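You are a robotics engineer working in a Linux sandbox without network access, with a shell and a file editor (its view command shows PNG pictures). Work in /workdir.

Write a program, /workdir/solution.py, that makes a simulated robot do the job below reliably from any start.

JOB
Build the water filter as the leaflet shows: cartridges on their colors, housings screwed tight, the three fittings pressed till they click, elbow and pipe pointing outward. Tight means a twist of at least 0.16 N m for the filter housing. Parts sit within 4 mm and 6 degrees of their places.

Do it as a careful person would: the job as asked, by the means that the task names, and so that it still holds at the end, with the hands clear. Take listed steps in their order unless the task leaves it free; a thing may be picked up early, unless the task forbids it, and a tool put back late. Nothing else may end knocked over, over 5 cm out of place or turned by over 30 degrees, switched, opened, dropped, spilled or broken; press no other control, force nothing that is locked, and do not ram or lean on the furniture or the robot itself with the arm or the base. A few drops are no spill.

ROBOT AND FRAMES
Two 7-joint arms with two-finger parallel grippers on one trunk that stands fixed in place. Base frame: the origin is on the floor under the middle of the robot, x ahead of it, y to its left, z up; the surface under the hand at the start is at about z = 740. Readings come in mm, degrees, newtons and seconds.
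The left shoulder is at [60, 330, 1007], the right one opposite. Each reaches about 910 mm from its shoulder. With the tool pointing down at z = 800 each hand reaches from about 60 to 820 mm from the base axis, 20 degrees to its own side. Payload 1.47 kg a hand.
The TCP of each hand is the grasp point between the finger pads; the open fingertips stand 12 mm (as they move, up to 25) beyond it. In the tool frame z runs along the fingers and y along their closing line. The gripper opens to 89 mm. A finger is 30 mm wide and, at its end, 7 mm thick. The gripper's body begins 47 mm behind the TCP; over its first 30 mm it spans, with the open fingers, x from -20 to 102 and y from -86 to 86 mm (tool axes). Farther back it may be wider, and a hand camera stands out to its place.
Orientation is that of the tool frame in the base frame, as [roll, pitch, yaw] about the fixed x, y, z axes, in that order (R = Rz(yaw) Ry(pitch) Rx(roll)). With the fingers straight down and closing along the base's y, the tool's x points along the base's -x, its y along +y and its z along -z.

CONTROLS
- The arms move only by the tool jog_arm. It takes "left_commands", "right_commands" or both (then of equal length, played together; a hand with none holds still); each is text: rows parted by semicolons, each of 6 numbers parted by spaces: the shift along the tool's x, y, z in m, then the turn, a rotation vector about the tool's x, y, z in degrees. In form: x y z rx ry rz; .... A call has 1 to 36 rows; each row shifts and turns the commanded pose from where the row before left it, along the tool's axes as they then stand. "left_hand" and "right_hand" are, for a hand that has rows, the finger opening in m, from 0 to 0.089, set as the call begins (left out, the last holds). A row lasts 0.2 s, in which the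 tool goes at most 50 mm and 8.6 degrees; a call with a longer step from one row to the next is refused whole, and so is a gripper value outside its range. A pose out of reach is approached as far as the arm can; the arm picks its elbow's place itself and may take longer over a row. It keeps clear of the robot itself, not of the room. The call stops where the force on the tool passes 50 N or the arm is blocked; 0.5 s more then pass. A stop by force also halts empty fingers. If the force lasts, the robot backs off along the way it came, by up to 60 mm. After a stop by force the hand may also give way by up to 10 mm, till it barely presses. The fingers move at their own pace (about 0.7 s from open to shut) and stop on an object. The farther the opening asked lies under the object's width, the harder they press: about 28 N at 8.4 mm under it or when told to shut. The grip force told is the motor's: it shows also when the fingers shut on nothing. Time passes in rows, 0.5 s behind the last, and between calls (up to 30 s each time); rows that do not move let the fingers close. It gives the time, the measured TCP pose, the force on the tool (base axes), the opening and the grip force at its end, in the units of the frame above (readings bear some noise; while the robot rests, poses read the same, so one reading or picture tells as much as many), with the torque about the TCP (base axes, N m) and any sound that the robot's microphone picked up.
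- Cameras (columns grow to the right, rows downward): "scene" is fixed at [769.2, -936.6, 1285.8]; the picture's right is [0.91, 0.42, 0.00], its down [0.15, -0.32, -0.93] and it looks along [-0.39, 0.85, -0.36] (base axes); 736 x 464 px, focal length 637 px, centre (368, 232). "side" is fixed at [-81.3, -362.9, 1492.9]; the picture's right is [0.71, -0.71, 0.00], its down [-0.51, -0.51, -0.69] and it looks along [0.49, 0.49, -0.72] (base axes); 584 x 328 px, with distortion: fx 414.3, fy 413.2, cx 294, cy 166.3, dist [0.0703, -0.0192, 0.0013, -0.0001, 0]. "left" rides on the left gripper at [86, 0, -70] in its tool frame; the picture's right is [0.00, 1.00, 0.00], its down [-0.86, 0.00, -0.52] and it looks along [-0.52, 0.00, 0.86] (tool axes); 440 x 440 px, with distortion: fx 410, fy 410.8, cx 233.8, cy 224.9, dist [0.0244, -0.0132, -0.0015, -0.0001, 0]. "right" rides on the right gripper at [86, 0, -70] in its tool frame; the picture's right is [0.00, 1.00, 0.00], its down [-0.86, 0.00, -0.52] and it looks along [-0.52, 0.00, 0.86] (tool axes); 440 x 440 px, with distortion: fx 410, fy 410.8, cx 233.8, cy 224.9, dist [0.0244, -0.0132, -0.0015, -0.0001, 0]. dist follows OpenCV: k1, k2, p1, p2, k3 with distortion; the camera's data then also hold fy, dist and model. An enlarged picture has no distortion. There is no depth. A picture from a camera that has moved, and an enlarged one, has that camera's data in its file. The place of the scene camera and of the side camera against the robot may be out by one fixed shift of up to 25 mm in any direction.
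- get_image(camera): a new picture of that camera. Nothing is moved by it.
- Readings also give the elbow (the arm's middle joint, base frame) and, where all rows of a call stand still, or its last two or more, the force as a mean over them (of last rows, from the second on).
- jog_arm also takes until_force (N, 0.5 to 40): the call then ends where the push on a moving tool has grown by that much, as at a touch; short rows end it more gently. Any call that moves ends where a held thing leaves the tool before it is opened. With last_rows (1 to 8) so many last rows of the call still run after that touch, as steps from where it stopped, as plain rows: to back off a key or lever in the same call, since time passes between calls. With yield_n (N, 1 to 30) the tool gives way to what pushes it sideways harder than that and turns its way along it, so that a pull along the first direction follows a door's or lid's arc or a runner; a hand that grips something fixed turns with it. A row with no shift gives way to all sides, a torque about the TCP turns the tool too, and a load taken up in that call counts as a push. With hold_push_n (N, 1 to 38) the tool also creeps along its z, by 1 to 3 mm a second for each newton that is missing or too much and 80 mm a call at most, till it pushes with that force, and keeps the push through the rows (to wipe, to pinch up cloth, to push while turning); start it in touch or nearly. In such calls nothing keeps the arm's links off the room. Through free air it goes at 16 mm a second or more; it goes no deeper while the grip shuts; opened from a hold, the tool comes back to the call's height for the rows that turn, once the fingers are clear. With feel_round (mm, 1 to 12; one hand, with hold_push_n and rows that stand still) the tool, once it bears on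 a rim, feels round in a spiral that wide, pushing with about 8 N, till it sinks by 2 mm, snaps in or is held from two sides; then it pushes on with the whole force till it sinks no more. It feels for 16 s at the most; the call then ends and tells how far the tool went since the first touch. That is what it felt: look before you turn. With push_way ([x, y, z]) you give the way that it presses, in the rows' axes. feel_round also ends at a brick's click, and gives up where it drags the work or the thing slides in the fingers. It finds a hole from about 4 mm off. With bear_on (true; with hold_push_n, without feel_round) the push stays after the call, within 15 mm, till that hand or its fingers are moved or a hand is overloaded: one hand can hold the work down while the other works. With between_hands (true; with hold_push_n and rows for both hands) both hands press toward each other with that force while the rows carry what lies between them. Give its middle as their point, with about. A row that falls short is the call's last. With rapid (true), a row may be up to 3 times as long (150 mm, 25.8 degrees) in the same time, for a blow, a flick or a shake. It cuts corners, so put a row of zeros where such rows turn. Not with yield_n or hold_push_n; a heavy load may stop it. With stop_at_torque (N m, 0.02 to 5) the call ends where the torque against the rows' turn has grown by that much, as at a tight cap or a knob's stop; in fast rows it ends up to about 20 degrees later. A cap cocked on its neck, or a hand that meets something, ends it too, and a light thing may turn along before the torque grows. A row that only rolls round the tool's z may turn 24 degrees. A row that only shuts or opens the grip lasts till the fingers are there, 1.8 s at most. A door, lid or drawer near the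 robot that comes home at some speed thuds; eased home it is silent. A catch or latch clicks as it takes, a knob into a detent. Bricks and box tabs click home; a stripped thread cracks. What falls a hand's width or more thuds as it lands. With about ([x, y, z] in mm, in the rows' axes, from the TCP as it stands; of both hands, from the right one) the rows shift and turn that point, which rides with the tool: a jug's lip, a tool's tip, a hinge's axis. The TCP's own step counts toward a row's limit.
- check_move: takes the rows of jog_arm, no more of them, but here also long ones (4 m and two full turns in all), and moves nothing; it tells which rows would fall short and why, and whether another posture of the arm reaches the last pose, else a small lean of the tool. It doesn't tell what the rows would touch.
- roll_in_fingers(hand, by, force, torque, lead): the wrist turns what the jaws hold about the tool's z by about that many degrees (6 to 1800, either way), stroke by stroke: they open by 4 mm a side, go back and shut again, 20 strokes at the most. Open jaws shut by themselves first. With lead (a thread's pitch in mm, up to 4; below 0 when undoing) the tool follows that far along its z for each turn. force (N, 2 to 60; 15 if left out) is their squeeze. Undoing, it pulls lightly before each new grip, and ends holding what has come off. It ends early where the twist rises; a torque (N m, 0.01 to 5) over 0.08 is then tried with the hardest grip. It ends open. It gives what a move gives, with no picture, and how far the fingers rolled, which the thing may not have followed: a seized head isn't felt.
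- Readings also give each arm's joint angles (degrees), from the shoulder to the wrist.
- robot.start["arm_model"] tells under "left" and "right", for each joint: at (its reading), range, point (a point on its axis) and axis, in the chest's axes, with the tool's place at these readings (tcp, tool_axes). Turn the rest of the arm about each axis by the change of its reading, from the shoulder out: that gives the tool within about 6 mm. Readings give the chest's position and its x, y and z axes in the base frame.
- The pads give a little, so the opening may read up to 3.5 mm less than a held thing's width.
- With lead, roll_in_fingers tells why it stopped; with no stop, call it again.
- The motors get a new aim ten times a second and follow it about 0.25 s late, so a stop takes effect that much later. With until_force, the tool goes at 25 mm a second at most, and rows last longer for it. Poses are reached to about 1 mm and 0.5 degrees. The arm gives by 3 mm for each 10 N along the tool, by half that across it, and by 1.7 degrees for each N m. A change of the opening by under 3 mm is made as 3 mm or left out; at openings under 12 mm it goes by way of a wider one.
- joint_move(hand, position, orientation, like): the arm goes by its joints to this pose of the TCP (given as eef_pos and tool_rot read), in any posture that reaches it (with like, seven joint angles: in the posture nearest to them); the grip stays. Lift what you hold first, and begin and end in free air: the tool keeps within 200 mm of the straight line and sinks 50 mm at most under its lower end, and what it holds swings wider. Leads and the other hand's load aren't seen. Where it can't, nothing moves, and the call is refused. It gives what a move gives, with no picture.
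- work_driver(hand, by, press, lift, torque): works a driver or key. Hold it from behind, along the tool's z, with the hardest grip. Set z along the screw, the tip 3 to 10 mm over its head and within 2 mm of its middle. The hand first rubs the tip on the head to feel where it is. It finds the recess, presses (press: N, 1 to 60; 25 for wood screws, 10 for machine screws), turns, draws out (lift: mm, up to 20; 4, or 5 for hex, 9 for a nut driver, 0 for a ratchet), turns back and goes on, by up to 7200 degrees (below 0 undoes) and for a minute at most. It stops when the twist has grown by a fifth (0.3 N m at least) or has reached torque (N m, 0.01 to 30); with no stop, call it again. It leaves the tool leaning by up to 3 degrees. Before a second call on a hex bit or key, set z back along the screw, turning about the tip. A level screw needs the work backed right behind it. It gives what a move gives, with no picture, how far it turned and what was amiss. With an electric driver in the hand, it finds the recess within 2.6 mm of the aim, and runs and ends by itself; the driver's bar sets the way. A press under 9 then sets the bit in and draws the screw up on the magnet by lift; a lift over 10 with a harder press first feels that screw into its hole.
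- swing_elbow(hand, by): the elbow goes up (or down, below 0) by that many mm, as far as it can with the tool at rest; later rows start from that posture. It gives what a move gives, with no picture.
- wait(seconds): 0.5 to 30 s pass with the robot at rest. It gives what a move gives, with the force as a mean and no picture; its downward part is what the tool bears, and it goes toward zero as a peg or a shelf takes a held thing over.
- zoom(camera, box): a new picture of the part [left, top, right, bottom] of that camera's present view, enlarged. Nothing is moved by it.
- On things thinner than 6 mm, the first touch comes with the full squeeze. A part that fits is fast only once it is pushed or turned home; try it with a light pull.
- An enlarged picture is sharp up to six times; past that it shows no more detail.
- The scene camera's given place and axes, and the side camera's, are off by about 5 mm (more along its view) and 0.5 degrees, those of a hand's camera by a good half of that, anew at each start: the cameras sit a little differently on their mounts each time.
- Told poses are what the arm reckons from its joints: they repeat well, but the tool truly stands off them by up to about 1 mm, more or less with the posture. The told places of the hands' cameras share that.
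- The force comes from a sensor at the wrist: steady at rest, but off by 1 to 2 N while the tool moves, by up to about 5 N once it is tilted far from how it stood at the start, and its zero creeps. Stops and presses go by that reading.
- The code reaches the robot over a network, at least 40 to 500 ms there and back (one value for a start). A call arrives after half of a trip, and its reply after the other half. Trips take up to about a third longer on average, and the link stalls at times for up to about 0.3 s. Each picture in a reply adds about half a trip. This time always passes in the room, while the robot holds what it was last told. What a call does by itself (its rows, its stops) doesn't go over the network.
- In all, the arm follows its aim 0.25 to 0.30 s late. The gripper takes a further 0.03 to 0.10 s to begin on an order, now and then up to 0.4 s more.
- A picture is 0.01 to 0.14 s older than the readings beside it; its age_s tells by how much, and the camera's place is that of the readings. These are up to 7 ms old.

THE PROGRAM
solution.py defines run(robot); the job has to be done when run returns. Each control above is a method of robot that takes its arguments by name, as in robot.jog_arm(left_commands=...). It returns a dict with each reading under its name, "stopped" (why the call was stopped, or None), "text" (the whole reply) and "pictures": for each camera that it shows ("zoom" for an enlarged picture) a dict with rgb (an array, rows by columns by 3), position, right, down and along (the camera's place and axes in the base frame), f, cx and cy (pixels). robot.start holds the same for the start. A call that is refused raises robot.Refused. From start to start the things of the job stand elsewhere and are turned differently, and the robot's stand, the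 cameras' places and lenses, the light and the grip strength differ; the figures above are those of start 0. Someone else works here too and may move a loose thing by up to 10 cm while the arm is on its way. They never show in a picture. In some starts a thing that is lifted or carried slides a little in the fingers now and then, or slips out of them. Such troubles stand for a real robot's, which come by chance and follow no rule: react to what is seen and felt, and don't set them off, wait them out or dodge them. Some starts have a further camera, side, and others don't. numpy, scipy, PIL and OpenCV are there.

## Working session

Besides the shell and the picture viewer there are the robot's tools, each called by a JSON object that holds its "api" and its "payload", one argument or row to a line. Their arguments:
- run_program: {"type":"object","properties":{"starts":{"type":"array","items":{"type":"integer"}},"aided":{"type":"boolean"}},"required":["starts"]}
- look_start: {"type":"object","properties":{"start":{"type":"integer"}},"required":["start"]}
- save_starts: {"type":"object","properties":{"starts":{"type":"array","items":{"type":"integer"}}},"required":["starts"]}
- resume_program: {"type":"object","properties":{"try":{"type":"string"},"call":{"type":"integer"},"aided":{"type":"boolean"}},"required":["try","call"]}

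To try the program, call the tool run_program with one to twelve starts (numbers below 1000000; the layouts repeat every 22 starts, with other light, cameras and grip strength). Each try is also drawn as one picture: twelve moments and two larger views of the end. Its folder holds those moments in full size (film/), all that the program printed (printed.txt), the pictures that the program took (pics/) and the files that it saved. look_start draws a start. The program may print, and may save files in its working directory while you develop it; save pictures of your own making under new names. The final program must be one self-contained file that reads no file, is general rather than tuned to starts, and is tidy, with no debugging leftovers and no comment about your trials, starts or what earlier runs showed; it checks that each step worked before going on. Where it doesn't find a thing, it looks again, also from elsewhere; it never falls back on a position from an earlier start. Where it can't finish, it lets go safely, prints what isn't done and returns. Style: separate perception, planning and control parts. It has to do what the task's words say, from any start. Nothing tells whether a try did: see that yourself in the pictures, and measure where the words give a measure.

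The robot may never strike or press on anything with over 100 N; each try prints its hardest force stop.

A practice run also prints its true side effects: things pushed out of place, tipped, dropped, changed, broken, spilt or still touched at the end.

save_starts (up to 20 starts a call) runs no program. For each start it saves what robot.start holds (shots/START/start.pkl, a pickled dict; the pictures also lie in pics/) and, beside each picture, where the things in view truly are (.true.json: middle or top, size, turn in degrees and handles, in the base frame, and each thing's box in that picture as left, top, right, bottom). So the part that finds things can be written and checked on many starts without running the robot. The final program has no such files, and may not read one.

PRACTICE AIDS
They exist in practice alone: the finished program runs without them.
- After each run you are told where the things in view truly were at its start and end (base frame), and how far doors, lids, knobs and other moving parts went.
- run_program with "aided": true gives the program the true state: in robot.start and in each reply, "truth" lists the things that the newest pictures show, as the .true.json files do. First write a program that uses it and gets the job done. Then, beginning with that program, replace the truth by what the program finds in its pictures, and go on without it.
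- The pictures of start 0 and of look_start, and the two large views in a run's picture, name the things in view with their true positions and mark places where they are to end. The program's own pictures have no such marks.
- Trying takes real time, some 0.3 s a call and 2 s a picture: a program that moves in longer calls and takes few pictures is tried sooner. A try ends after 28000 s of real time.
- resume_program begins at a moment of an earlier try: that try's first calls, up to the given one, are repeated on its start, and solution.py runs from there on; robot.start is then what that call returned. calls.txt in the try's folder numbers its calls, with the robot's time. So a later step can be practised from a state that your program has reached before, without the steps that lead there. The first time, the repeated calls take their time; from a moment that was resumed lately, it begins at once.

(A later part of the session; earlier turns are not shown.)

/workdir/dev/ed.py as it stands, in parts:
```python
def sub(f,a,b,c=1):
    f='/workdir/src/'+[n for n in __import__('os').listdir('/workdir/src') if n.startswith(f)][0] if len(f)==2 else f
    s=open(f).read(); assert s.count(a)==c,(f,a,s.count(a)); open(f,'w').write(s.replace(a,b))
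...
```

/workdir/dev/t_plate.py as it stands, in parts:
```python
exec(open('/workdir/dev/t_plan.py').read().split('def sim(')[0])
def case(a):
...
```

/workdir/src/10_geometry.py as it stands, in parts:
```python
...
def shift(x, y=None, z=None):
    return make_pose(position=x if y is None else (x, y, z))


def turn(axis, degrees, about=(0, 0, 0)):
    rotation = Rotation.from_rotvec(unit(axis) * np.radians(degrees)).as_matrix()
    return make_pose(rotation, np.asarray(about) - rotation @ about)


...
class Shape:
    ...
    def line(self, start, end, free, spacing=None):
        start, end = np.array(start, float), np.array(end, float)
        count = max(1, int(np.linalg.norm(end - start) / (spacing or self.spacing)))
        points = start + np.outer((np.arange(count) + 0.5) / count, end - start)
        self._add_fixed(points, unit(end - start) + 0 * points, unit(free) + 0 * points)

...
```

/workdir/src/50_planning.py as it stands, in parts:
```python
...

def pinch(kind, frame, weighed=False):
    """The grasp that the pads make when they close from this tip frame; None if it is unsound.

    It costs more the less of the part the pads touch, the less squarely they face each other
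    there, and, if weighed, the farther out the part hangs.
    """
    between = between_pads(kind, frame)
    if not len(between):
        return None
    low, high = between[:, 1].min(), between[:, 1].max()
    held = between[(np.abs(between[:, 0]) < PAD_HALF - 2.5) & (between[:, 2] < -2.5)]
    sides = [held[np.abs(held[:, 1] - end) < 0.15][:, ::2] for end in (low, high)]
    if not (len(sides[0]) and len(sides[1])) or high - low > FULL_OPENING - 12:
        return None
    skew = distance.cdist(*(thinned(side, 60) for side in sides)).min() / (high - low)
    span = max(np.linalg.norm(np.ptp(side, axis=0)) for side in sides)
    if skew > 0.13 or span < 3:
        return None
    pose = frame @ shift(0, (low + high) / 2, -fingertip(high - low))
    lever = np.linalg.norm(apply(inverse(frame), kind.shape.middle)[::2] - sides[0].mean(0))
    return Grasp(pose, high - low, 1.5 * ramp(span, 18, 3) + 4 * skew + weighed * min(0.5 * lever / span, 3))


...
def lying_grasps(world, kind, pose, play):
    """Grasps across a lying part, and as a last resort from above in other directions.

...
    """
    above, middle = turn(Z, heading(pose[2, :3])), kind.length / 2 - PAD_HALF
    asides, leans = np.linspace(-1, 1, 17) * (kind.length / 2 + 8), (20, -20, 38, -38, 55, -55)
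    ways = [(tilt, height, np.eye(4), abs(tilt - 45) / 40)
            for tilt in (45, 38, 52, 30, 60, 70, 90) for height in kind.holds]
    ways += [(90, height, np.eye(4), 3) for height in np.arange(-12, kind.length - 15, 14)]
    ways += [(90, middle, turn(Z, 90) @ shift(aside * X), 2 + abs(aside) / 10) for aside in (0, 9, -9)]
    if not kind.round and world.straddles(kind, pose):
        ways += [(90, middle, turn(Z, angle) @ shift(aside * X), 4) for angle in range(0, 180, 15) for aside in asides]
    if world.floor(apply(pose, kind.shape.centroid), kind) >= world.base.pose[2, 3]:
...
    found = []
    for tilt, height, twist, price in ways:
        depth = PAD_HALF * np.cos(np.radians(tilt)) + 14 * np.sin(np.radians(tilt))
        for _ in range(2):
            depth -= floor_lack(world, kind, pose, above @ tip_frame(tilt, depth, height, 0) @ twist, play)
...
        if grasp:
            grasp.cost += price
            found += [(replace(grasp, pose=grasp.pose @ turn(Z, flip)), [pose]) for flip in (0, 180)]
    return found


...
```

```bash
cd /workdir && cat src/50_planning.py
```

```text
# =============================================================================
# Planning: grasps
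# =============================================================================

PAD_HALF = 16.0         # half of a finger's width
FLOOR_GAP = 1.5         # left between a fingertip and what it reaches down to
PLAYS = {7.0: 0.0, 3.5: 1.5}        # how far each open finger may stand from the part, with the price
SQUEEZE = 8.0           # the price of closing on a part askew, so that it turns in the fingers


@dataclass(eq=False)
class Grasp:
    pose: np.ndarray    # of the tool, in the part's frame
    width: float
    cost: float = 0.0
    play: float = 7.0   # how far each open finger stands from the part

    @property
    def opening(self):
        return min(round(self.width + 2 * self.play), FULL_OPENING) if self.width else 0


def tip_frame(tilt, depth, height, flip):
    """The tool's axes at the fingertips, for a hand that leans from a part's axis toward its +x.

    The pads reach `depth` past the axis and come down to `height` on it.
    """
    sine, cosine = np.sin(np.radians(tilt)), np.cos(np.radians(tilt))
    return (shift(PAD_HALF * cosine - depth, 0, height + PAD_HALF * sine) @ turn(Y, tilt)
            @ FINGERS_DOWN @ turn(Z, 180 * flip))


def between_pads(kind, frame):
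    """The points of the part that the pads close on from this tip frame, in that frame."""
    local = apply(inverse(frame), kind.shape.skin)
    return local[(np.abs(local[:, 0]) < PAD_HALF + 1.5) & (local[:, 2] < 1.5) & (local[:, 2] > -40)]


def pinch(kind, frame, weighed=False, most_skew=0.13):
    """The grasp that the pads make when they close from this tip frame; None if it is unsound.

    It costs more the less of the part the pads touch, the less squarely they face each other
    there, and, if weighed, the farther out the part hangs.
    """
    between = between_pads(kind, frame)
    if not len(between):
        return None
    low, high = between[:, 1].min(), between[:, 1].max()
    held = between[(np.abs(between[:, 0]) < PAD_HALF - 2.5) & (between[:, 2] < -2.5)]
    sides = [held[np.abs(held[:, 1] - end) < 0.15][:, ::2] for end in (low, high)]
    if not (len(sides[0]) and len(sides[1])) or high - low > FULL_OPENING - 12:
        return None
    skew = distance.cdist(*(thinned(side, 60) for side in sides)).min() / (high - low)
    span = max(np.linalg.norm(np.ptp(side, axis=0)) for side in sides)
    if skew > most_skew or span < 3 and most_skew < 1:
        return None
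    pose = frame @ shift(0, (low + high) / 2, -fingertip(high - low))
    lever = np.linalg.norm(apply(inverse(frame), kind.shape.middle)[::2] - sides[0].mean(0))
    return Grasp(pose, high - low, 1.5 * ramp(span, 18, 3) + 4 * skew + weighed * min(0.5 * lever / span, 3))


def grasps(world, kind, pose):
    """Ways to hold a part, cheapest first, each with the part's poses in which it may be used."""
    flipped = shift(0, 0, kind.length) @ UPTURNED
    found = []
    for part, play in itertools.product([pose] + [pose @ flipped] * kind.reversible, PLAYS):
        up = part[2, :3]
        if up[2] > 0.75:
            ways = standing_grasps(kind, part, np.eye(4))
        elif up[2] > -0.75:
            ways = lying_grasps(world, kind, part @ turn(Z, heading(up) * kind.round), play)
        else:
            ways = [] if kind.reversible else standing_grasps(kind, part, flipped)
        found += [(replace(grasp, play=play, cost=grasp.cost + PLAYS[play]), poses) for grasp, poses in ways]
    return sorted(found, key=lambda entry: entry[0].cost)


def standing_grasps(kind, pose, top):
    turns = [turn(Z, angle) for angle in range(0, 360, 15)]
    found = []
    for tilt, height in itertools.product((0, 15, 30, 45, 60), kind.holds):
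        depth = PAD_HALF * np.cos(np.radians(tilt)) + 10 * np.sin(np.radians(tilt))
        for side in [np.eye(4)] if kind.round else turns:
            grasp = pinch(kind, top @ side @ tip_frame(tilt, depth, height, 0))
            if grasp:
                grasp.cost += tilt / 25 + 0.15 * kind.holds.index(height)
                poses = [pose @ way for way in turns] if kind.round else [pose]
                found += [(replace(grasp, pose=grasp.pose @ turn(Z, flip)), poses)
                          for flip in ((0, 180) if tilt else (0,))]
    return found


def lying_grasps(world, kind, pose, play):
    """Grasps across a lying part, and as a last resort from above in other directions.

    On the base, the hand may lean away from what stands there, and squeeze the part into line.
    """
    above, middle = turn(Z, heading(pose[2, :3])), kind.length / 2 - PAD_HALF
    asides, leans = np.linspace(-1, 1, 17) * (kind.length / 2 + 8), (20, -20, 38, -38, 55, -55)
    ways = [(tilt, height, np.eye(4), abs(tilt - 45) / 40)
            for tilt in (45, 38, 52, 30, 60, 70, 90) for height in kind.holds]
    ways += [(90, height, np.eye(4), 3) for height in np.arange(-12, kind.length - 15, 14)]
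    ways += [(90, middle, turn(Z, 90) @ shift(aside * X), 2 + abs(aside) / 10) for aside in (0, 9, -9)]
    if not kind.round and world.straddles(kind, pose):
        ways += [(90, middle, turn(Z, angle) @ shift(aside * X), 4) for angle in range(0, 180, 15) for aside in asides]
    if world.floor(apply(pose, kind.shape.centroid), kind) >= world.base.pose[2, 3]:
        ways += [(90, middle, turn(Z, angle) @ shift(aside * X) @ turn(Y, lean), SQUEEZE if angle % 90 else 4)
                 for angle in range(0, 180, 15) for aside in asides[::4 if angle % 90 else 2] for lean in leans]
    found = []
    for tilt, height, twist, price in ways:
        depth = PAD_HALF * np.cos(np.radians(tilt)) + 14 * np.sin(np.radians(tilt))
        for _ in range(2):
            depth -= floor_lack(world, kind, pose, above @ tip_frame(tilt, depth, height, 0) @ twist, play)
        grasp = pinch(kind, above @ tip_frame(tilt, depth, height, 0) @ twist, True, 1 if price == SQUEEZE else 0.13)
        if grasp:
            grasp.cost += price
            found += [(replace(grasp, pose=grasp.pose @ turn(Z, flip)), [pose]) for flip in (0, 180)]
    return found


def floor_lack(world, kind, pose, frame, play):
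    """How far the fingertips, at this tip frame on the part, have to rise to clear what is under them."""
    across = between_pads(kind, frame)[:, 1]
    if not len(across):
        return 0.0
    tips = apply(pose @ frame, [(x, y, 0) for x in (-PAD_HALF, 0, PAD_HALF) for reach in (0, play, play + 9)
                                for y in (across.min() - reach, across.max() + reach)])
    return max(0.0, (world.floor(tips, kind).clip(TABLE_TOP) + FLOOR_GAP - tips[:, 2]).max())


def presses(kind):
    """Ways to push a fitting home: shut fingers on its top, or for the pipe pads on its shoulder."""
    found = []
    for tilt, side, flip in itertools.product((0, 10, 20, 30, 40, 50, 60), range(0, 360, 15), (0, 1)):
        cosine = np.cos(np.radians(tilt))
        if kind is PIPE and tilt >= 30:
            frame, width = tip_frame(tilt, 2 * PAD_HALF * cosine - 1, 40, flip), 9.6
        elif kind is not PIPE and tilt <= 30 and (tilt or not flip):
            frame, width = tip_frame(tilt, PAD_HALF * cosine * (2 if tilt else 1), kind.length, flip), 0
        else:
            continue
        found.append(Grasp(turn(Z, side) @ frame @ shift(0, 0, -fingertip(width)), width,
                           abs(tilt - 40 * (kind is PIPE)) / 20, play=5.0))
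    return found


# =============================================================================
# Planning: free room, reach and routes
# =============================================================================

APPROACH = 60.0         # the empty hand comes this far along its own axis
ROUTE_GAPS = (22, 12)   # kept between a travelling hand and everything else: as a rule, and at least
SAG = 25.0              # how far a carried part may slide down in the fingers unnoticed
ROBOT_BODY = [Box((-135, -45, 0), (-45, 45, 1500)), Box((-200, -120, 1450), (100, 120, 1900))]


class Room:
    """What an arm has to keep clear of."""

    SIDE, BACK = 560.0, 560.0       # how far beyond the board's middle there is sure to be no wall
    SIGHT = 45.0                    # clearances are told up to this size

    def __init__(self, world, but=(), more=()):
        self.solids = [*ROBOT_BODY, *more]
        self.limit, self.table_edge = np.array([1000.0, 700.0]), world.table_edge
        for thing in world.things(but):
            slab = shift(0, 0, -2 * (thing.kind in (BOARD, BASE)))
            self.solids += [thing.solids[0].moved(slab), *thing.solids[1:]]
        if world.board.pose is not None:
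            self.limit = np.maximum(world.board.pose[:2, 3] + (self.BACK, self.SIDE), 620)
        if world.leaflet.pose is None:
            edge = 540 if world.board.pose is None else world.board.pose[0, 3] + BOARD_HALF[1] + 30
            self.solids.append(Box((edge, -450, TABLE_TOP), (1100, 450, 1005)))

    def clearance(self, points):
        """For each set of points, its least distance from anything; level tops count 2 mm lower."""
        gap = np.minimum(points[..., 2].min(1) - TABLE_TOP + 2, (self.limit - points[..., :2].max(1)).min(1))
        return np.minimum(gap, least_distance(self.solids, points, self.SIGHT))


def least_distance(solids, points, sight):
    centres = (points.min(1) + points.max(1)) / 2
    radii = np.linalg.norm(points.max(1) - centres, axis=1)
    gap = np.full(len(points), sight)
    for solid in solids:
        near = (solid.distance(centres) < radii + gap) & (gap > 0)
        if near.any():
            gap[near] = np.minimum(gap[near], solid.distance(points[near]).min(1))
    return gap


def posture_costs(chain, room, joints):
    """A price for each posture that grows as joints near their limits and links near things."""
    links = chain.link_points(joints)
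    tools = chain.forward(joints)[0]
    gap = np.minimum.reduce([links[..., 2].min(1) - TABLE_TOP,
                             (room.limit - links[..., :2].max(1)).min(1),
                             least_distance(room.solids, links[:, 2:], 120.0)]) - chain.LINK_RADIUS
    column = np.stack([np.tile(chain.shoulder - k * 70 * Z, (len(joints), 1)) for k in range(4)], 1)
    hand = apply(tools, [(0, 0, -20), (0, 0, -100), (70, 0, -80), (0, 0, -190)])
    own = np.concatenate([column, links[:, :6]], 1)
    gap = np.minimum(gap, np.linalg.norm(hand[:, :, None] - own[:, None], axis=3).min((1, 2)) - 115)
    spare = chain.spare(joints)
    return np.where((gap > 8) & (spare > 3), 2 * ramp(gap, 45, 8) + 1.5 * ramp(spare, 20, 3), np.inf)


def solve_postures(chain, room, tools, also):
    """Postures for the tool poses from which the poses in `also` can be reached too, with prices."""
    joints, costs = np.zeros((len(tools), 7)), np.full(len(tools), np.inf)
    wrists = tools[:, :3, 3] - 250 * tools[:, :3, 2] - chain.shoulder
    for swivel in (0, 45, -45):
        todo = np.flatnonzero((costs > 1.5) & (np.linalg.norm(wrists, axis=1) < 800))
        if not len(todo):
            break
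        found, reached = chain.postures(tools[todo], swivel)
        todo, found = todo[reached], found[reached]
        if not len(todo):
            continue
        price = posture_costs(chain, room, found)
        farther = tools[todo].copy()
        farther[:, :3, 3] += 12 * unit(wrists[todo])
        for poses in (farther, *(poses[todo] for poses in also)):
            near, reached = chain.follow(found, poses)
            jump = np.degrees(np.abs(near - found).max(1))
            price = np.maximum(price, np.where(reached & (jump < 50), ramp(jump, 25, 50)
                                               + posture_costs(chain, room, near), np.inf))
        price += abs(swivel) / 90
        better = price < costs[todo]
        joints[todo[better]], costs[todo[better]] = found[better], price[better]
    return joints, costs


def route(chain, room, start, goal, opening, load=None):
    """Postures between which the arm can swing by its joints from start to goal, or None."""
    hand = np.vstack([thinned(points, 150) for points in hand_points(round(opening))])
    body = hand if load is None else np.vstack([hand, thinned(load, 120)])
    sag = np.outer((np.arange(len(body)) >= len(hand)) * (np.arange(len(body)) % 2), SAG * Z)
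    stops = np.vstack([start, goal, waypoints(chain, start), waypoints(chain, goal)])
    ends = np.isfinite(posture_costs(chain, room, stops))
    tools = chain.forward(stops)[0]
    lengths = (distance.cdist(stops, stops, "chebyshev") + 0.3
               + distance.cdist(tools[:, :3, 3], tools[:, :3, 3]) / 300)
    if load is not None:
        lengths += 3 * ramp(tools[:, 0, 3], room.table_edge + 90, room.table_edge + 30)

    def is_clear(one, other, least):
        count = int(np.degrees(np.abs(stops[other] - stops[one]).max()) / 2.5) + 3
        joints = np.linspace(stops[one], stops[other], count)
        poses = chain.forward(joints)[0]
        places, points = poses[:, :3, 3], apply(poses, body) - sag
        bulge = np.linalg.norm(places - np.linspace(places[0], places[-1], count), axis=1).max()
        if bulge > 170 or places[:, 2].min() < places[[0, -1], 2].min() - 40:
            return False
        gap, wanted = room.clearance(points), np.full(count, least)
        for end, stop in ((0, one), (-1, other)):
            if stop < 2:
                moved = np.linalg.norm(points - points[end], axis=2).max(1)
                wanted = np.minimum(wanted, gap[end] - max(1, gap[end] / 5) + 0.1 * moved)
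        safe = np.isfinite(posture_costs(chain, room, joints))
        return (gap >= wanted).all() and safe[0 if ends[one] else count // 3:].all()

    for least in ROUTE_GAPS:
        path = shortest_path(lengths, np.flatnonzero(ends), lambda one, other: is_clear(one, other, least))
        if path:
            return stops[path]
    return None


def shortest_path(lengths, nodes, is_clear):
    """The nodes by which node 1 is reached from node 0, or None; legs are checked only as needed."""
    frontier, before = [(0.0, 0.0, 0, None)], {}
    while frontier and 1 not in before:
        _, length, node, parent = heapq.heappop(frontier)
        if node not in before and (parent is None or is_clear(parent, node)):
            before[node] = parent
            for other in nodes:
                total = length + lengths[node, other]
                heapq.heappush(frontier, (total + lengths[other, 1] * (other != 1), total, other, node))
    if 1 not in before:
        return None
    path = [1]
    while before[path[0]]:
        path.insert(0, before[path[0]])
    return path


def waypoints(chain, joints):
    """Postures above and behind this one, and plain ones with the fingers down, by which to leave it."""
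    tool = chain.forward(joints)[0][0]
    inward = unit((chain.shoulder - tool[:3, 3]) * (1, 1, 0))
    ways = [-50 * tool[:3, 2], 60 * (Z - tool[:3, 2]), 35 * Z, 70 * Z, 120 * Z, 190 * Z, 70 * Z - 50 * inward,
            150 * Z - 100 * inward, 70 * Z + 50 * inward, 150 * Z + 100 * inward, 260 * Z + 130 * inward]
< truncated lines 294-372 >
... tools = np.array([camera_tool(point + reach * sight, -sight, level(roll))
                          for sight in sights for roll in range(0, 360, 30)])
        gaps = Room(self.world).clearance(apply(tools, np.vstack(hand_points(round(FULL_OPENING)))))
        tools, found = tools[gaps > 30], []
        for arm in self.arms if len(tools) else ():
            joints, costs = solve_postures(arm.chain, self.room(arm), tools, ())
            costs += 0.3 * np.abs(joints - arm.joints).max(1) + (arm is not self.active)
            found += [(costs.min(), arm, joints[costs.argmin()])] * bool(costs.min() < np.inf)
        return min(found, key=lambda entry: entry[0])[1:] if found else None

    def reaches(self, thing, options, lift, arms=None, touching=False):
        """Those of the (grasp, part's pose) options that the arms can take up and leave again."""
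        costs = self.hand_costs(thing, options, lift, touching)
        options = [option for option, cost in zip(options, costs) if cost < np.inf]
        if not options:
            return []
        tools = np.array([pose @ grasp.pose for grasp, pose in options])
        also = (tools @ shift(0, 0, -APPROACH), shift(0, 0, lift) @ tools)
        found = []
        for arm in arms or self.arms:
            joints, prices = solve_postures(arm.chain, self.room(arm, (thing,)), tools, also)
            prices += costs[costs < np.inf] + 0.4 * (arm is not self.active)
            for failed_arm, tool in self.failed:
                prices += 4 * (failed_arm is arm) * (np.abs(tools - tool)[:, :3, 2:] < [0.25, 25]).all((1, 2))
            found += [Reach(arm, grasp, pose, posture, price)
                      for (grasp, pose), posture, price in zip(options, joints, prices) if price < np.inf]
        return found

    def hand_costs(self, thing, options, lift, touching=False):
        """A price for each option that grows as the hand comes near things."""
        room, costs = Room(self.world, (thing,)), np.zeros(len(options))
        own = {grasp: fits_round(thing.kind, grasp, touching) for grasp in {grasp for grasp, _ in options}}
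        costs += [0 if own[grasp] else np.inf for grasp, _ in options]
        tools = np.array([pose @ grasp.pose for grasp, pose in options])
        sizes = [(round(grasp.width), grasp.opening) for grasp, _ in options]
        for size in set(sizes):
            shut, opened = hand_points(size[0]), hand_points(size[1])
            stages = [(opened, 0, 0), (shut, 0, 0), (opened, APPROACH / 3, 0), (opened, APPROACH, 0),
                      (shut, 0, lift / 3), (shut, 0, lift)]
            for (tips, body), back, up in stages:
                for points, least, ample in ((tips, 3.0, 9.0), (body, 7.0, 25.0)):
                    todo = np.flatnonzero([size == other for other in sizes] & (costs < np.inf))
                    if len(todo):
                        gap = room.clearance(apply(shift(0, 0, up) @ tools[todo] @ shift(0, 0, -back), points))
                        costs[todo] = np.maximum(costs[todo], np.where(gap < least, np.inf,
                                                                       2 * ramp(gap, ample, least)))
        return costs

    def adapted(self, thing, reach):
        """The tool's pose for a reach, as the part is now known to lie; None if it no longer suits."""
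        tools = np.array([shift(0, 0, rise) @ thing.pose @ reach.grasp.pose for rise in np.arange(0, 3.1, 0.5)])
        gaps = Room(self.world, (thing,)).clearance(apply(tools, hand_points(reach.grasp.opening)[0]))
        best = np.argmax(gaps >= min(gaps.max() - 0.3, 3.0))
        return tools[best] if gaps[best] > 1.5 and mismatch(thing.kind, thing.pose, reach.pose) < 8 else None

    def places(self, thing, grasps_, target, arms=None):
        """The reaches with which the part, held with one of these grasps, gets to the target."""
        shape = thing.kind.shape
        centre = apply(target.pose, shape.middle * (abs(target.pose[2, 2]) < 0.5))
        headings = target.headings or (ANY_HEADING if thing.kind.round else (0,))
        poses = np.array([turn(Z, angle, centre) @ target.pose for angle in headings])
        if target.headings:
            poses = poses[self.stands_free(thing, poses, target.entry)]
        floor, drops = apply(target.pose, shape.points)[:, 2].min(), {}
        for grasp in grasps_:
            lowest = apply(target.pose @ grasp.pose, hand_points(round(grasp.width))[0])[:, 2].min()
            drops[grasp] = 0.0 if target.entry else np.clip(floor + FLOOR_GAP - lowest, 0, MOST_DROP)
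        options = [(grasp, shift(0, 0, drops[grasp]) @ pose) for grasp in grasps_ for pose in poses]
        reaches = self.reaches(thing, options, target.entry + HOVER, arms) if options else []
        for reach in reaches:
            blind = target.entry and not in_sight(shift(0, 0, target.entry + POISE) @ reach.tool, reach.pose[:3, 3])
            reach.cost += 3 * bool(blind) + drops[reach.grasp] / 3
        return reaches

    def stands_free(self, thing, poses, entry):
        """For each pose, whether the part keeps clear of all but what it stands on."""
        points = apply(poses, thing.kind.shape.points)
        points[..., 2] = np.maximum(points[..., 2], points[..., 2].min() + entry + 12)
        return Room(self.world, (thing,)).clearance(points) > 10

    def move(self, thing, pose, target):
        """The best way to bring the part from this pose to the target in one grip, or None."""
        best, ways = None, grasps(self.world, thing.kind, pose)
        while ways and (best is None or ways[0][0].cost + 1.2 < best.cost):
            count = max(1, 96 // len(ways[0][1]))
            batch, ways = ways[:count], ways[count:]
            picks = self.reaches(thing, [(grasp, part) for grasp, parts in batch for part in parts], LIFT)
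            usable = sorted({pick.grasp for pick in picks}, key=lambda grasp: grasp.cost)
            while usable and (best is None or usable[0].cost + 1.2 < best.cost):
                count = 6 if target.headings or thing.kind.round else 96
                places, usable = self.places(thing, usable[:count], target), usable[count:]
                moves = [Move(pick, place, target) for pick in picks for place in places
                         if pick.grasp is place.grasp and pick.arm is place.arm]
                best = min(moves + [best] * bool(best), key=lambda move: move.cost, default=None)
        return best

    def plan(self, thing, goal):
        """The next move on the part's way to the goal: straight there, or to where it is regripped."""
        direct = self.arrival(thing, thing.pose, goal)
        if direct and direct.cost < FAIR_COST:
            return direct
        fallback = None
        for target in self.stopovers(thing, goal.pose[:3, 3]):
            first = self.move(thing, thing.pose, target)
            second = first and self.arrival(thing, self.world.settled(thing.kind, first.place.pose), goal)
            if second:
                return direct if direct and direct.cost < max(first.cost, second.cost) + 2 else first
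            fallback = fallback or first
        return direct or fallback

    def arrival(self, thing, pose, goal):
        """The best move to the goal; a fitting may get there askew, as it can be turned on its pin."""
        move = self.move(thing, pose, goal)
        if thing.kind.round or move and move.cost < FAIR_COST - 2:
            return move
        headings = ANY_HEADING
        while len(headings) > 12:
            askew = self.move(thing, pose, replace(goal, headings=headings))
            if askew is None or move and move.cost < askew.cost + 2:
                break
            if self.aligning(thing, askew.place.pose, goal.pose):
                return askew
            stuck = heading((inverse(goal.pose) @ askew.place.pose)[:3, 0])
            headings = tuple(angle for angle in headings if abs(wrap(angle - stuck)) > 35)
        return move

    def stopovers(self, thing, toward):
        """Places on the board where the part may be set down, standing ones first."""
        kind, spots = thing.kind, self.free_spots(thing, toward)
        poses = [shift(spot) for spot in spots if kind is not PIPE]
        poses += [self.world.settled(kind, shift(spot - apply(rest, kind.shape.middle)) @ rest)
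                  for spot in spots[:4] for rest in kind.rests if abs(rest[2, 2]) < 0.5]
        return [Target(pose, headings=ANY_HEADING) for pose in poses]

    def pressing(self, thing):
        """The best reach for pushing a fitting home, or None."""
        reaches = self.reaches(thing, [(grasp, thing.pose) for grasp in presses(thing.kind)], 0, touching=True)
        return min(reaches, key=lambda reach: reach.cost + reach.grasp.cost, default=None)

    def shoving(self, thing):
        """The reach from which shut fingers push a hemmed-in part into the open, and their way; or None."""
        points, middle, board = thing.points, thing.middle, self.world.board
        others = self.world.solids(but=(thing,))
        best = np.inf, None
        for angle in range(0, 360, 15):
            way = level(angle)
            gaps = least_distance(others, points + np.outer((0, 0.2, 0.5, 1), SHOVE * way)[:, None], 40.0)
            end = apply(inverse(board.pose), middle + SHOVE * way)
            if gaps.min() < gaps[0] - 1 or gaps[-1] < 12 or end[1] < 30 - BOARD_HALF[1]:
                continue
            frame = shift(middle) @ turn(Z, angle - 90)
            local = apply(inverse(frame), points)
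            frame = frame @ shift(0, local[np.abs(local[:, 0]) < PAD_HALF + 4, 1].min() - 18, 0)
            under = apply(frame, [(x, y, 0) for x in (-20, 0, 20) for y in np.arange(-11, SHOVE + 11, 6)])
            frame[2, 3] = self.world.floor(under, thing.kind).max() + 2 * FLOOR_GAP
            if frame[2, 3] > points[:, 2].max() - 6:
                continue
            tools = [frame @ FINGERS_DOWN @ turn(Z, flip) @ shift(0, 0, -fingertip(0)) for flip in (0, 180)]
            for reach in self.reaches(thing, [(Grasp(inverse(thing.pose) @ tool, 0), thing.pose) for tool in tools], 0):
                cost = (reach.cost + self.hand_costs(thing, [(reach.grasp, shift(SHOVE * way) @ thing.pose)], 0)[0]
                        - gaps[-1] / 10 - 2 * abs(way @ thing.pose[:3, 2]))
                best = min(best, (cost, (reach, SHOVE * way)), key=lambda entry: entry[0])
        return best[1]

    def turning(self, thing, pose, angle):
        """The reach from which a mounted part in this pose is best turned about its axis, and how
        far (at most by the angle, anticlockwise from above); None if no hand can do it."""
        widest = 2 * thing.kind.shape.solids[0].radius
        ways = [way for way in grasps(self.world, thing.kind, pose)
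                if thing.kind is not HOUSING or way[0].width > 0.9 * widest]
        best = np.inf, None
        while ways and ways[0][0].cost + 1.2 < best[0]:
            count = max(1, 96 // len(ways[0][1]))
            batch, ways = ways[:count], ways[count:]
            reaches = self.reaches(thing, [(grasp, part) for grasp, parts in batch for part in parts], 0)
            for reach, free in zip(reaches, self.sweeps(thing, reaches, angle)):
                cost = reach.cost + reach.grasp.cost + 4 * (1 - free / angle)
                if abs(free) >= min(abs(angle), 25) and cost < best[0]:
                    best = cost, (reach, free)
        return best[1]

    def aligning(self, thing, pose, goal):
        """The same for the turn that gives a fitting on its pin the goal's heading, past nothing in its way."""
        angle = wrap(heading(goal[:3, 0]) - heading(pose[:3, 0])) or 0.1
        passed = np.array([turn(Z, part, pose[:3, 3]) @ pose for part in np.linspace(0, angle, 19)])
        if abs(angle) > 45 and not self.stands_free(thing, passed, PIN_HEIGHT)[2:].all():
            angle -= 360 * np.sign(angle)
        return self.turning(thing, pose, angle)

    def sweeps(self, thing, reaches, angle):
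        """For each reach, how much of this turn about the part's axis the open hand can make."""
        free, hands_room = np.zeros(len(reaches)), Room(self.world, (thing,))
        for arm in self.arms:
            going = np.flatnonzero([reach.arm is arm for reach in reaches])
            joints, room = np.array([reaches[k].joints for k in going]), self.room(arm, (thing,))
            for part in np.linspace(0, angle, int(np.ceil(abs(angle) / 10)) + 1)[1:]:
                if not len(going):
                    break
                tools = np.array([turn(Z, part, reaches[k].pose[:3, 3]) @ reaches[k].tool for k in going])
                joints, fine = arm.chain.follow(joints, tools)
                fine &= np.isfinite(posture_costs(arm.chain, room, joints)) & (arm.chain.spare(joints) > 8)
                for opening in {reaches[k].grasp.opening for k in going}:
                    alike = np.array([reaches[k].grasp.opening == opening for k in going])
                    for points, least in zip(hand_points(opening), (3.0, 6.0)):
                        fine[alike] &= hands_room.clearance(apply(tools[alike], points)) > least
                going, joints = going[fine], joints[fine]
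                free[going] = part
        return free

    def free_spots(self, thing, toward, count=7):
        """Clear places on the board, near the way from the part to a point and in easy reach."""
        board = self.world.board.pose
        spots = apply(board, [(x, y, 0) for x in range(-375, 376, 25) for y in range(-125, 126, 25)])
        others = self.world.solids(but=(thing,))
        gap = least_distance(others, (spots + 12 * Z)[:, None], 110.0)
        stretch = np.min([np.abs(np.linalg.norm((spots - arm.chain.shoulder)[:, :2], axis=1) - 480)
                          for arm in self.arms], axis=0)
        detour = np.linalg.norm(spots - thing.middle, axis=1) + np.linalg.norm(spots - toward, axis=1)
        costs = np.where(gap > 48, detour / 200 + stretch / 100 - gap / 25, np.inf)
        chosen = []
        while len(chosen) < count and costs.min() < np.inf:
            chosen.append(spots[costs.argmin()])
            costs[np.linalg.norm(spots - chosen[-1], axis=1) < 85] = np.inf
        return chosen


def fits_round(kind, grasp, touching):
    """Whether the hand gets to the grasp without meeting the part anywhere but with its pads."""
    for opening, back in ((grasp.opening, 0), (grasp.opening, APPROACH / 3), (round(grasp.width), 0)):
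        tips, body = hand_points(opening)
        tool = grasp.pose @ shift(0, 0, -back)
        shut = opening < grasp.opening or not opening
        for points, least in ((tips, -2.0 if shut or touching else 2.0), (body, 2.5 if shut else 4.0)):
            if min(solid.distance(apply(tool, points)).min() for solid in kind.shape.solids) < least:
                return False
    return True
```

```bash
cd /workdir && cat dev/ed.py && python3 - <<'E'
import sys
sys.path.insert(0,'/workdir/dev')
from ed import *
sub('50',"SQUEEZE = 8.0           # the price of closing on a part askew, so that it turns in the fingers\n","")
sub('50',"def pinch(kind, frame, weighed=False, most_skew=0.13):","def pinch(kind, frame, weighed=False):")
sub('50',"if skew > most_skew or span < 3 and most_skew < 1:","if skew > 0.13 or span < 3:")
sub('50',"On the base, the hand may lean away from what stands there, and squeeze the part into line.","On the base, the hand may also lean away from what stands there.")
sub('50',"""        ways += [(90, middle, turn(Z, angle) @ shift(aside * X) @ turn(Y, lean), SQUEEZE if angle % 90 else 4)
                 for angle in range(0, 180, 15) for aside in asides[::4 if angle % 90 else 2] for lean in leans]
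""","""        ways += [(90, middle, turn(Z, angle) @ shift(aside * X) @ turn(Y, lean), 4)
                 for angle in (0, 90) for aside in asides[::2] for lean in leans]
""")
sub('50',"@ twist, True, 1 if price == SQUEEZE else 0.13)","@ twist, True)")
E
grep -n "SQUEEZE\|most_skew" src/*.py; diff /tmp/src_v7b/50_planning.py src/50_planning.py
```

```text
def sub(f,a,b,c=1):
    f='/workdir/src/'+[n for n in __import__('os').listdir('/workdir/src') if n.startswith(f)][0] if len(f)==2 else f
    s=open(f).read(); assert s.count(a)==c,(f,a,s.count(a)); open(f,'w').write(s.replace(a,b))
def cut(f,a,b,new):
    "replace from a up to (not including) b"
    f='/workdir/src/'+[n for n in __import__('os').listdir('/workdir/src') if n.startswith(f)][0] if len(f)==2 else f
    s=open(f).read(); assert s.count(a)==1,(f,a,s.count(a)); i=s.index(a); j=s.index(b,i+1) if b else len(s); open(f,'w').write(s[:i]+new+s[j:])
42c42,43
<     It costs more the less of the part the pads touch, and, if weighed, the farther out that hangs.
---
>     It costs more the less of the part the pads touch, the less squarely they face each other
>     there, and, if weighed, the farther out the part hangs.
93c94,97
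<     """Grasps across a lying part, and as a last resort from above in other directions."""
---
>     """Grasps across a lying part, and as a last resort from above in other directions.
> 
>     On the base, the hand may also lean away from what stands there.
>     """
94a99
>     asides, leans = np.linspace(-1, 1, 17) * (kind.length / 2 + 8), (20, -20, 38, -38, 55, -55)
100,101c105,108
<         ways += [(90, middle, turn(Z, angle) @ shift(aside * X), 4) for angle in range(0, 180, 15)
<                  for aside in np.linspace(-1, 1, 17) * (kind.length / 2 + 8)]
---
>         ways += [(90, middle, turn(Z, angle) @ shift(aside * X), 4) for angle in range(0, 180, 15) for aside in asides]
>     if world.floor(apply(pose, kind.shape.centroid), kind) >= world.base.pose[2, 3]:
>         ways += [(90, middle, turn(Z, angle) @ shift(aside * X) @ turn(Y, lean), 4)
>                  for angle in (0, 90) for aside in asides[::2] for lean in leans]
107c114
<         grasp = pinch(kind, above @ tip_frame(tilt, depth, height, 0) @ twist, weighed=True)
---
>         grasp = pinch(kind, above @ tip_frame(tilt, depth, height, 0) @ twist, True)
```

```bash
cd /workdir && cat src/70_skills.py src/80_job.py
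```

```text
# =============================================================================
# Control: handling the parts
# =============================================================================

TIGHT = 0.24            # N m, with a margin over what the job asks
TIGHT_ENOUGH = 0.20     # N m, where the pads slip before they get to that
STROKE = 300.0          # the longest turn in one grip
THREAD_TURN = 360 * THREAD_LENGTH / THREAD_LEAD
OVERSHOOT = 7.0         # how far past a part's place the hand feels for the bottom
PECK = 2.5              # how far to the side a part is tried that stands on top of its pin
PRESS_LIMIT = 46.0      # N
STIFFNESS = np.array([6.7, 6.7, 3.3])       # N per mm, of an arm with its fingers down


class Hands:
    """Picks, places, turns and presses, and checks each of these."""

    def __init__(self, world, planner, motion, scout):
        self.world, self.planner, self.motion, self.scout = world, planner, motion, scout

    @contextmanager
    def trying(self, reach):
        """Has the planner shun this reach if what is done with it goes wrong."""
        try:
            yield
        except Setback:
            self.planner.failed.append((reach.arm, reach.tool))
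            raise

    def approach(self, thing, reach):
        """Takes the hand to where it has a close look at the part; gives the tool's pose to go to."""
        arm, grasp = reach.arm, reach.grasp
        with self.trying(reach):
            self.motion.travel(arm, reach.posture(reach.tool @ shift(0, 0, -APPROACH)), grasp.opening)
            thing.pose = reach.pose
            self.scout.confirm(thing, [arm.look()])
            tool = self.planner.adapted(thing, reach)
            if tool is None:
                raise Setback(f"the {thing.kind.name} lies otherwise than planned for")
        arm.move(tool @ shift(0, 0, 10 - APPROACH))
        return tool

    def grip(self, thing, reach):
        """Brings the fingers round the part and shuts them."""
        arm, grasp = reach.arm, reach.grasp
        tool = self.approach(thing, reach)
        with self.trying(reach):
            arm.feel(tool, 5)
            if np.linalg.norm(arm.pose[:3, 3] - tool[:3, 3]) > 4:
                arm.back_off(grasp.opening)
                raise Bump(f"the hand met something on its way to the {thing.kind.name}")
            arm.set_opening(0)
            if not -4.5 < arm.opening - grasp.width < 3:
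                arm.back_off(grasp.opening)
                thing.doubted = True
                raise Setback(f"the fingers didn't close on the {thing.kind.name} as planned")
        if not thing.mounted:
            sideways = arm.pose[:3, 1]
            thing.pose = shift(sideways * (sideways @ (arm.pose - tool)[:3, 3])) @ thing.pose

    def carry(self, thing, move):
        """Takes the part up, brings it to the move's target and lets go of it."""
        arm = move.pick.arm
        self.grip(thing, move.pick)
        arm.hold(thing, thing.pose, move.pick.grasp)
        thing.refuted, thing.handled, thing.inspected, thing.fast = [], True, False, False
        if arm.move(shift(0, 0, LIFT) @ arm.pose, stride=12):
            raise Bump(f"the {thing.kind.name} didn't come up")
        with self.trying(move.place):
            self.place(move.place, move.target)

    def place(self, reach, target):
        """Sets the held part down at the target, and checks it if that is on the base."""
        arm, thing, base = reach.arm, reach.arm.load, self.world.base
        self.motion.travel(arm, reach.posture(shift(0, 0, target.entry + HOVER) @ reach.tool))
        if arm.feel(shift(0, 0, target.entry + POISE) @ reach.tool, 4, slow=0):
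            arm.move(shift(0, 0, 15) @ arm.pose)
        seat = inverse(base.pose) @ reach.pose
        for attempt in range(3):
            view = arm.look()
            arm.hold(thing, fit_held(thing.kind, thing.pose, view), arm.grasp)
            if target.entry:
                self.scout.confirm_base(view)
            pose = base.pose @ seat if target.entry else reach.pose
            if attempt:
                self.scout.confirm_under(pose, view)
            if thing.kind.round or target.headings and pose[2, 2] > 0.5:
                pose = spun(pose, thing.pose)
            if self._lower(arm, pose, target, search=attempt > 0):
                break
            arm.move(shift(0, 0, target.entry + POISE) @ pose @ arm.grasp.pose, stride=10)
        else:
            raise Bump(f"the {thing.kind.name} doesn't go down to its place")
        arm.back_off(reach.grasp.opening)
        thing.mounted = target.entry > 0
        thing.pose = pose if thing.mounted else self.world.settled(thing.kind, pose)
        if thing.mounted:
            self.scout.confirm(thing, [arm.look()])

    def _lower(self, arm, pose, target, search):
        """Lowers the held part to the pose and tells if it got there.

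        If asked to search, it tries places around while the part stands on top, and feels round in the mouth.
        """
        tool = pose @ arm.grasp.pose
        around = [PECK * level(heading(tool[:3, 1]) + angle) for angle in (90, -90, 0, 180)]
        height = max(arm.pose[2, 3] - tool[2, 3] - 5, target.entry + 12)
        for aside in (0, *around, 0):
            arm.move(shift(aside + height * Z) @ tool)
            touched = arm.feel(shift(aside - OVERSHOOT * Z) @ tool, target.touch, stride=target.touch / 4.5,
                               slow=min(target.entry, 25) + 6 + OVERSHOOT)
            lack = arm.pose[2, 3] - tool[2, 3]
            if target.entry and not touched:
                return False
            if not (search and target.entry) or lack <= target.slack:
                return lack <= target.slack
            if lack < target.entry - 1.8:
                break
            height = lack + 4
            arm.move(shift(0, 0, 4) @ arm.pose)
        arm.feel_round()
        return arm.pose[2, 3] - tool[2, 3] <= target.slack

    def withdraw(self, arm):
        """Takes the hand out to where it is clear of things: upward with a load, else backward."""
        points = apply(arm.pose, np.vstack(hand_points(round(arm.opening))))
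        way = -arm.pose[:3, 2]
        if arm.load:
            points, way = np.vstack([points, arm.load.points]), Z
        room = Room(self.world, [arm.load, *(thing for thing in self.world.parts if thing.doubted)])
        steps = np.arange(0, 121, 15)[:, None] * way
        clear = room.clearance(points + steps[:, None]) > 12
        if clear.argmax():
            arm.move(shift(steps[clear.argmax()]) @ arm.pose, stride=10)

    def put_aside(self, arm):
        """Sets the held part down on a clear spot, or failing that right under the hand."""
        thing = arm.load
        for target in self.planner.stopovers(thing, thing.middle):
            reaches = self.planner.places(thing, [arm.grasp], target, [arm])
            if reaches and arm.load:
                try:
                    return self.place(min(reaches, key=lambda reach: reach.cost), replace(target, slack=SAG))
                except Setback as setback:
                    print(setback)
        if arm.load:
            arm.feel(shift(0, 0, TABLE_TOP - 5 - thing.points[:, 2].min()) @ arm.pose, 4)
            thing.doubted = True
            arm.back_off(arm.grasp.opening)

    def shove(self, thing, reach, way):
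        """Pushes a part along what it rests on, slowly."""
        arm, tool = reach.arm, self.approach(thing, reach)
        with self.trying(reach):
            if arm.feel(tool, 5):
                raise Bump(f"the hand met something on its way to the {thing.kind.name}")
        arm.feel(shift(way) @ tool, 8, slow=SHOVE)
        thing.pose, thing.doubted = arm.pose @ inverse(reach.grasp.pose), True
        arm.move(shift(-6 * unit(way)) @ arm.pose)
        arm.back_off(0)

    def align(self, thing, pose):
        """Turns a fitting on its pin toward the heading of the pose."""
        found = self.planner.aligning(thing, thing.pose, pose)
        if found is None:
            thing.mounted = thing.fast
            raise Setback(f"no hand gets at the {thing.kind.name} to turn it")
        reach, stroke = found
        self.grip(thing, reach)
        stroke += wrap(heading(reach.pose[:3, 0]) - heading(thing.pose[:3, 0]))
        arm, centre = reach.arm, thing.pose[:3, 3]
        done = arm.wind(centre, stroke, stop_at_torque=0.15 if thing.fast else 0.4)
        thing.pose = turn(Z, done, centre) @ thing.pose
        arm.back_off(reach.grasp.opening)
        self.scout.confirm(thing, [arm.look()])

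    def screw(self, thing):
        """Turns the housing down its thread, stroke by stroke, till it is tight.

        One that goes tight too soon sits cocked, and is undone again.
        """
        found = self.planner.turning(thing, thing.pose, -STROKE)
        if found is None:
            raise Setback("no hand gets at the housing to turn it")
        reach, stroke = found
        self.grip(thing, reach)
        arm, centre, opening = reach.arm, thing.pose[:3, 3], reach.grasp.opening
        start, twist = arm.pose, 0.0
        while True:
            done, felt = self._tighten(arm, centre, stroke)
            thing.wound, twist = thing.wound - done, max(twist, felt)
            if twist >= TIGHT or thing.wound > 1.7 * THREAD_TURN or done > -10:
                break
            self._regrip(arm, centre, -done, start, opening)
        thing.fast = twist >= TIGHT_ENOUGH and thing.wound > 0.75 * THREAD_TURN
        if twist >= TIGHT_ENOUGH and not thing.fast:
            arm.wind(centre, -done, THREAD_LEAD)
            for _ in range(int((thing.wound + done + 180) / -stroke) + 1):
                self._regrip(arm, centre, stroke, turn(Z, stroke, centre) @ start, opening)
                arm.wind(centre, -stroke, THREAD_LEAD)
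        arm.back_off(opening)
        if not thing.fast:
            thing.wound, thing.doubted, self.world.base.doubted = 0.0, True, True
            self.planner.failed.append((arm, reach.tool))
            raise Setback("the housing's thread didn't take")
        thing.pose = shift(0, 0, self.world.base.pose[2, 3] - thing.pose[2, 3]) @ thing.pose
        self.scout.confirm(thing, [arm.look()])

    def _tighten(self, arm, centre, stroke):
        """One stroke, eased out once the twist rises; gives how far it went and the greatest twist."""
        idle = arm.idle_twist()
        done = arm.wind(centre, stroke, THREAD_LEAD, stop_at_torque=0.1)
        twist = arm.torque[2] - idle
        for _ in range(10):
            if twist >= TIGHT or done < stroke + 3:
                break
            done += arm.wind(centre, -3)
            twist = max(twist, arm.torque[2] - idle)
        return done, twist

    def _regrip(self, arm, centre, angle, tool, opening):
        """Lets go, turns the hand by the angle to the tool pose, and grips again."""
        arm.set_opening(opening)
        arm.wind(centre, angle, THREAD_LEAD)
        arm.move(tool)
        arm.set_opening(0)

    def press(self, thing, pose):
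        """Pushes a fitting down its pin till it clicks, unless a close look shows it askew of the pose."""
        reach = self.planner.pressing(thing)
        if reach is None:
            raise Setback(f"no hand gets at the {thing.kind.name} to press it")
        arm, grasp, rig = reach.arm, reach.grasp, reach.arm.rig
        tool = self.approach(thing, reach)
        if thing.askew(pose) > 3.5:
            return
        if grasp.width:
            arm.feel(shift(0, 0, 3) @ tool, 5)
            arm.set_opening(0)
        arm.feel(shift(0, 0, -4) @ tool, 5)
        for _ in range(14):
            *sideways, push = arm.force - arm.idle
            if "snap" in rig.sounds or push > PRESS_LIMIT - 2:
                break
            relief = np.array([*sideways, -min(7, 0.8 * (PRESS_LIMIT - push))])
            arm.move(shift(relief / STIFFNESS) @ arm.pose, stride=1)
        arm.move(shift((arm.force - arm.idle) / STIFFNESS + 2 * Z) @ arm.pose, stride=3)
        arm.back_off(grasp.opening)
        thing.fast = "snap" in rig.sounds
        self.scout.confirm(thing, [arm.look()])
        if not thing.fast:
            self.planner.failed.append((arm, reach.tool))
            raise Setback(f"the {thing.kind.name} didn't click")

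# =============================================================================
# The job
# =============================================================================

MOST_MOVES = 20         # for one step, setbacks included


@dataclass(eq=False)
class Step:
    """One part of the leaflet's list; the target's pose is in the base's frame."""
    kind: Kind
    target: Target
    part: Thing = None      # the one that was last chosen for it


def leaflet_steps(colours):
    """Risers, cartridges on their colours, housings, and then the three fittings."""
    steps = [Step(RISER, Target(shift(socket - RISER_DEPTH * Z), RISER_DEPTH + NECK_HEIGHT, 7))
             for socket in SOCKETS]
    steps += [Step(CARTRIDGES[colour], Target(shift(socket), RISER.length - RISER_DEPTH, 8))
              for socket, colour in zip(SOCKETS, colours)]
    steps += [Step(HOUSING, Target(shift(socket + THREAD_LENGTH * Z), 80 - THREAD_LENGTH, 3.5))
              for socket in SOCKETS]
    return steps + [Step(kind, Target(shift(PINS[kind.name] + Z) @ turn(Z, angle), PIN_HEIGHT, 6, 3.5))
                    for kind, angle in ((KNOB, 0), (ELBOW, 180), (PIPE, 0))]


class Job:
    """Goes through the leaflet's steps, each time doing what the state of things calls for."""

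    def __init__(self, robot):
        self.rig, self.world = Rig(robot), World()
        self.planner = Planner(self.world, self.rig.arms)
        self.motion = Motion(self.planner)
        self.scout = Scout(self.world, self.planner, self.motion)
        self.hands = Hands(self.world, self.planner, self.motion, self.scout)
        self.steps = []

    def build(self):
        if self.persist(self.prepare):
            for _ in range(2 * len(self.steps)):
                pending = self.pending()
                if not (pending and self.persist(partial(self.advance, pending[0]))):
                    break
                self.rig.sounds.clear()
                self.planner.failed.clear()
        self.persist(self.stand_clear, 4)
        if not self.steps:
            print("Not done: nothing is built, as the kit couldn't be made out.")
        elif self.pending():
            print("Not done: " + ", ".join(step.kind.name for step in self.pending()) + ".")
        else:
            print("The water filter is built.")

    def goal(self, step):
        return replace(step.target, pose=self.world.base.pose @ step.target.pose)

    def occupant(self, step):
        """The part that is mounted in the step's place, or None."""
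        return next((part for part in self.world.stack(self.goal(step).pose) if part.kind is step.kind), None)

    def pending(self):
        """The steps that aren't done yet, or have come undone."""
        def is_done(step, part):
            loose = not (step.kind is HOUSING or step.kind.name in PINS)
            return part and not part.doubted and (loose or part.fast) and part.askew(self.goal(step).pose) <= 6

        return [step for step in self.steps if not is_done(step, self.occupant(step))]

    def persist(self, task, most=MOST_MOVES):
        """Calls the task till it says that it is done, recovering from setbacks; tells if it got done."""
        setback = None
        for _ in range(most):
            try:
                if setback:
                    self.recover(setback)
                setback = None
                if task():
                    return True
            except Setback as error:
                print(f"Setback: {error}.")
                setback = error
        return False

    def recover(self, setback):
        arm = self.planner.active
        if arm is not None:
            self.hands.withdraw(arm)
            if arm.load:
                self.hands.put_aside(arm)
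        if isinstance(setback, Bump) and self.steps:
            self.scout.review()

    def prepare(self):
        if self.world.board.pose is None:
            self.scout.take_stock()
        self.steps = leaflet_steps(self.scout.read_colours())
        return True

    def stand_clear(self):
        for arm in self.rig.arms:
            if arm.load:
                self.hands.put_aside(arm)
        for arm in sorted(self.rig.arms, key=lambda arm: arm is not self.planner.active):
            self.motion.park(arm)
        return True

    def advance(self, step):
        """Does the next thing that the step needs; tells whether its turn is over."""
        if self.world.base.doubted:
            self.scout.locate(self.world.base)
        goal = self.goal(step)
        for thing in self.world.parts:
            if thing.doubted:
                self.scout.locate(thing, goal.pose if thing is step.part else None)
        part = self.occupant(step)
        if part and step.kind.name in PINS and "snap" in self.rig.sounds:
            part.fast = True
        if step not in self.pending()[:1]:
            return True
        if part is None:
            self.bring(step, goal)
        elif part.askew(goal.pose) > 2.5:
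            self.hands.align(part, goal.pose)
        elif part.kind is HOUSING:
            self.hands.screw(part)
        else:
            self.hands.press(part, goal.pose)
        return False

    def bring(self, step, goal):
        """Carries the handiest part of the step's kind to the goal, or a stage nearer to it."""
        spare = [part for part in self.world.parts if part.kind is step.kind and not part.mounted]
        known = [part for part in spare if part.pose is not None]
        known.sort(key=lambda part: (part is not step.part, np.linalg.norm(part.middle - goal.pose[:3, 3])))
        for step.part in known:
            move = self.planner.plan(step.part, goal)
            if move:
                return self.hands.carry(step.part, move)
        for step.part in known:
            if not step.part.inspected:
                return self.scout.locate(step.part, goal.pose)
            push = self.planner.shoving(step.part)
            if push:
                return self.hands.shove(step.part, *push)
        for step.part in spare:
            self.scout.locate(step.part, goal.pose)
        if len(known) == len(spare):
            raise Setback(f"no hand gets at the {step.kind.name}")


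def run(robot):
    Job(robot).build()
```

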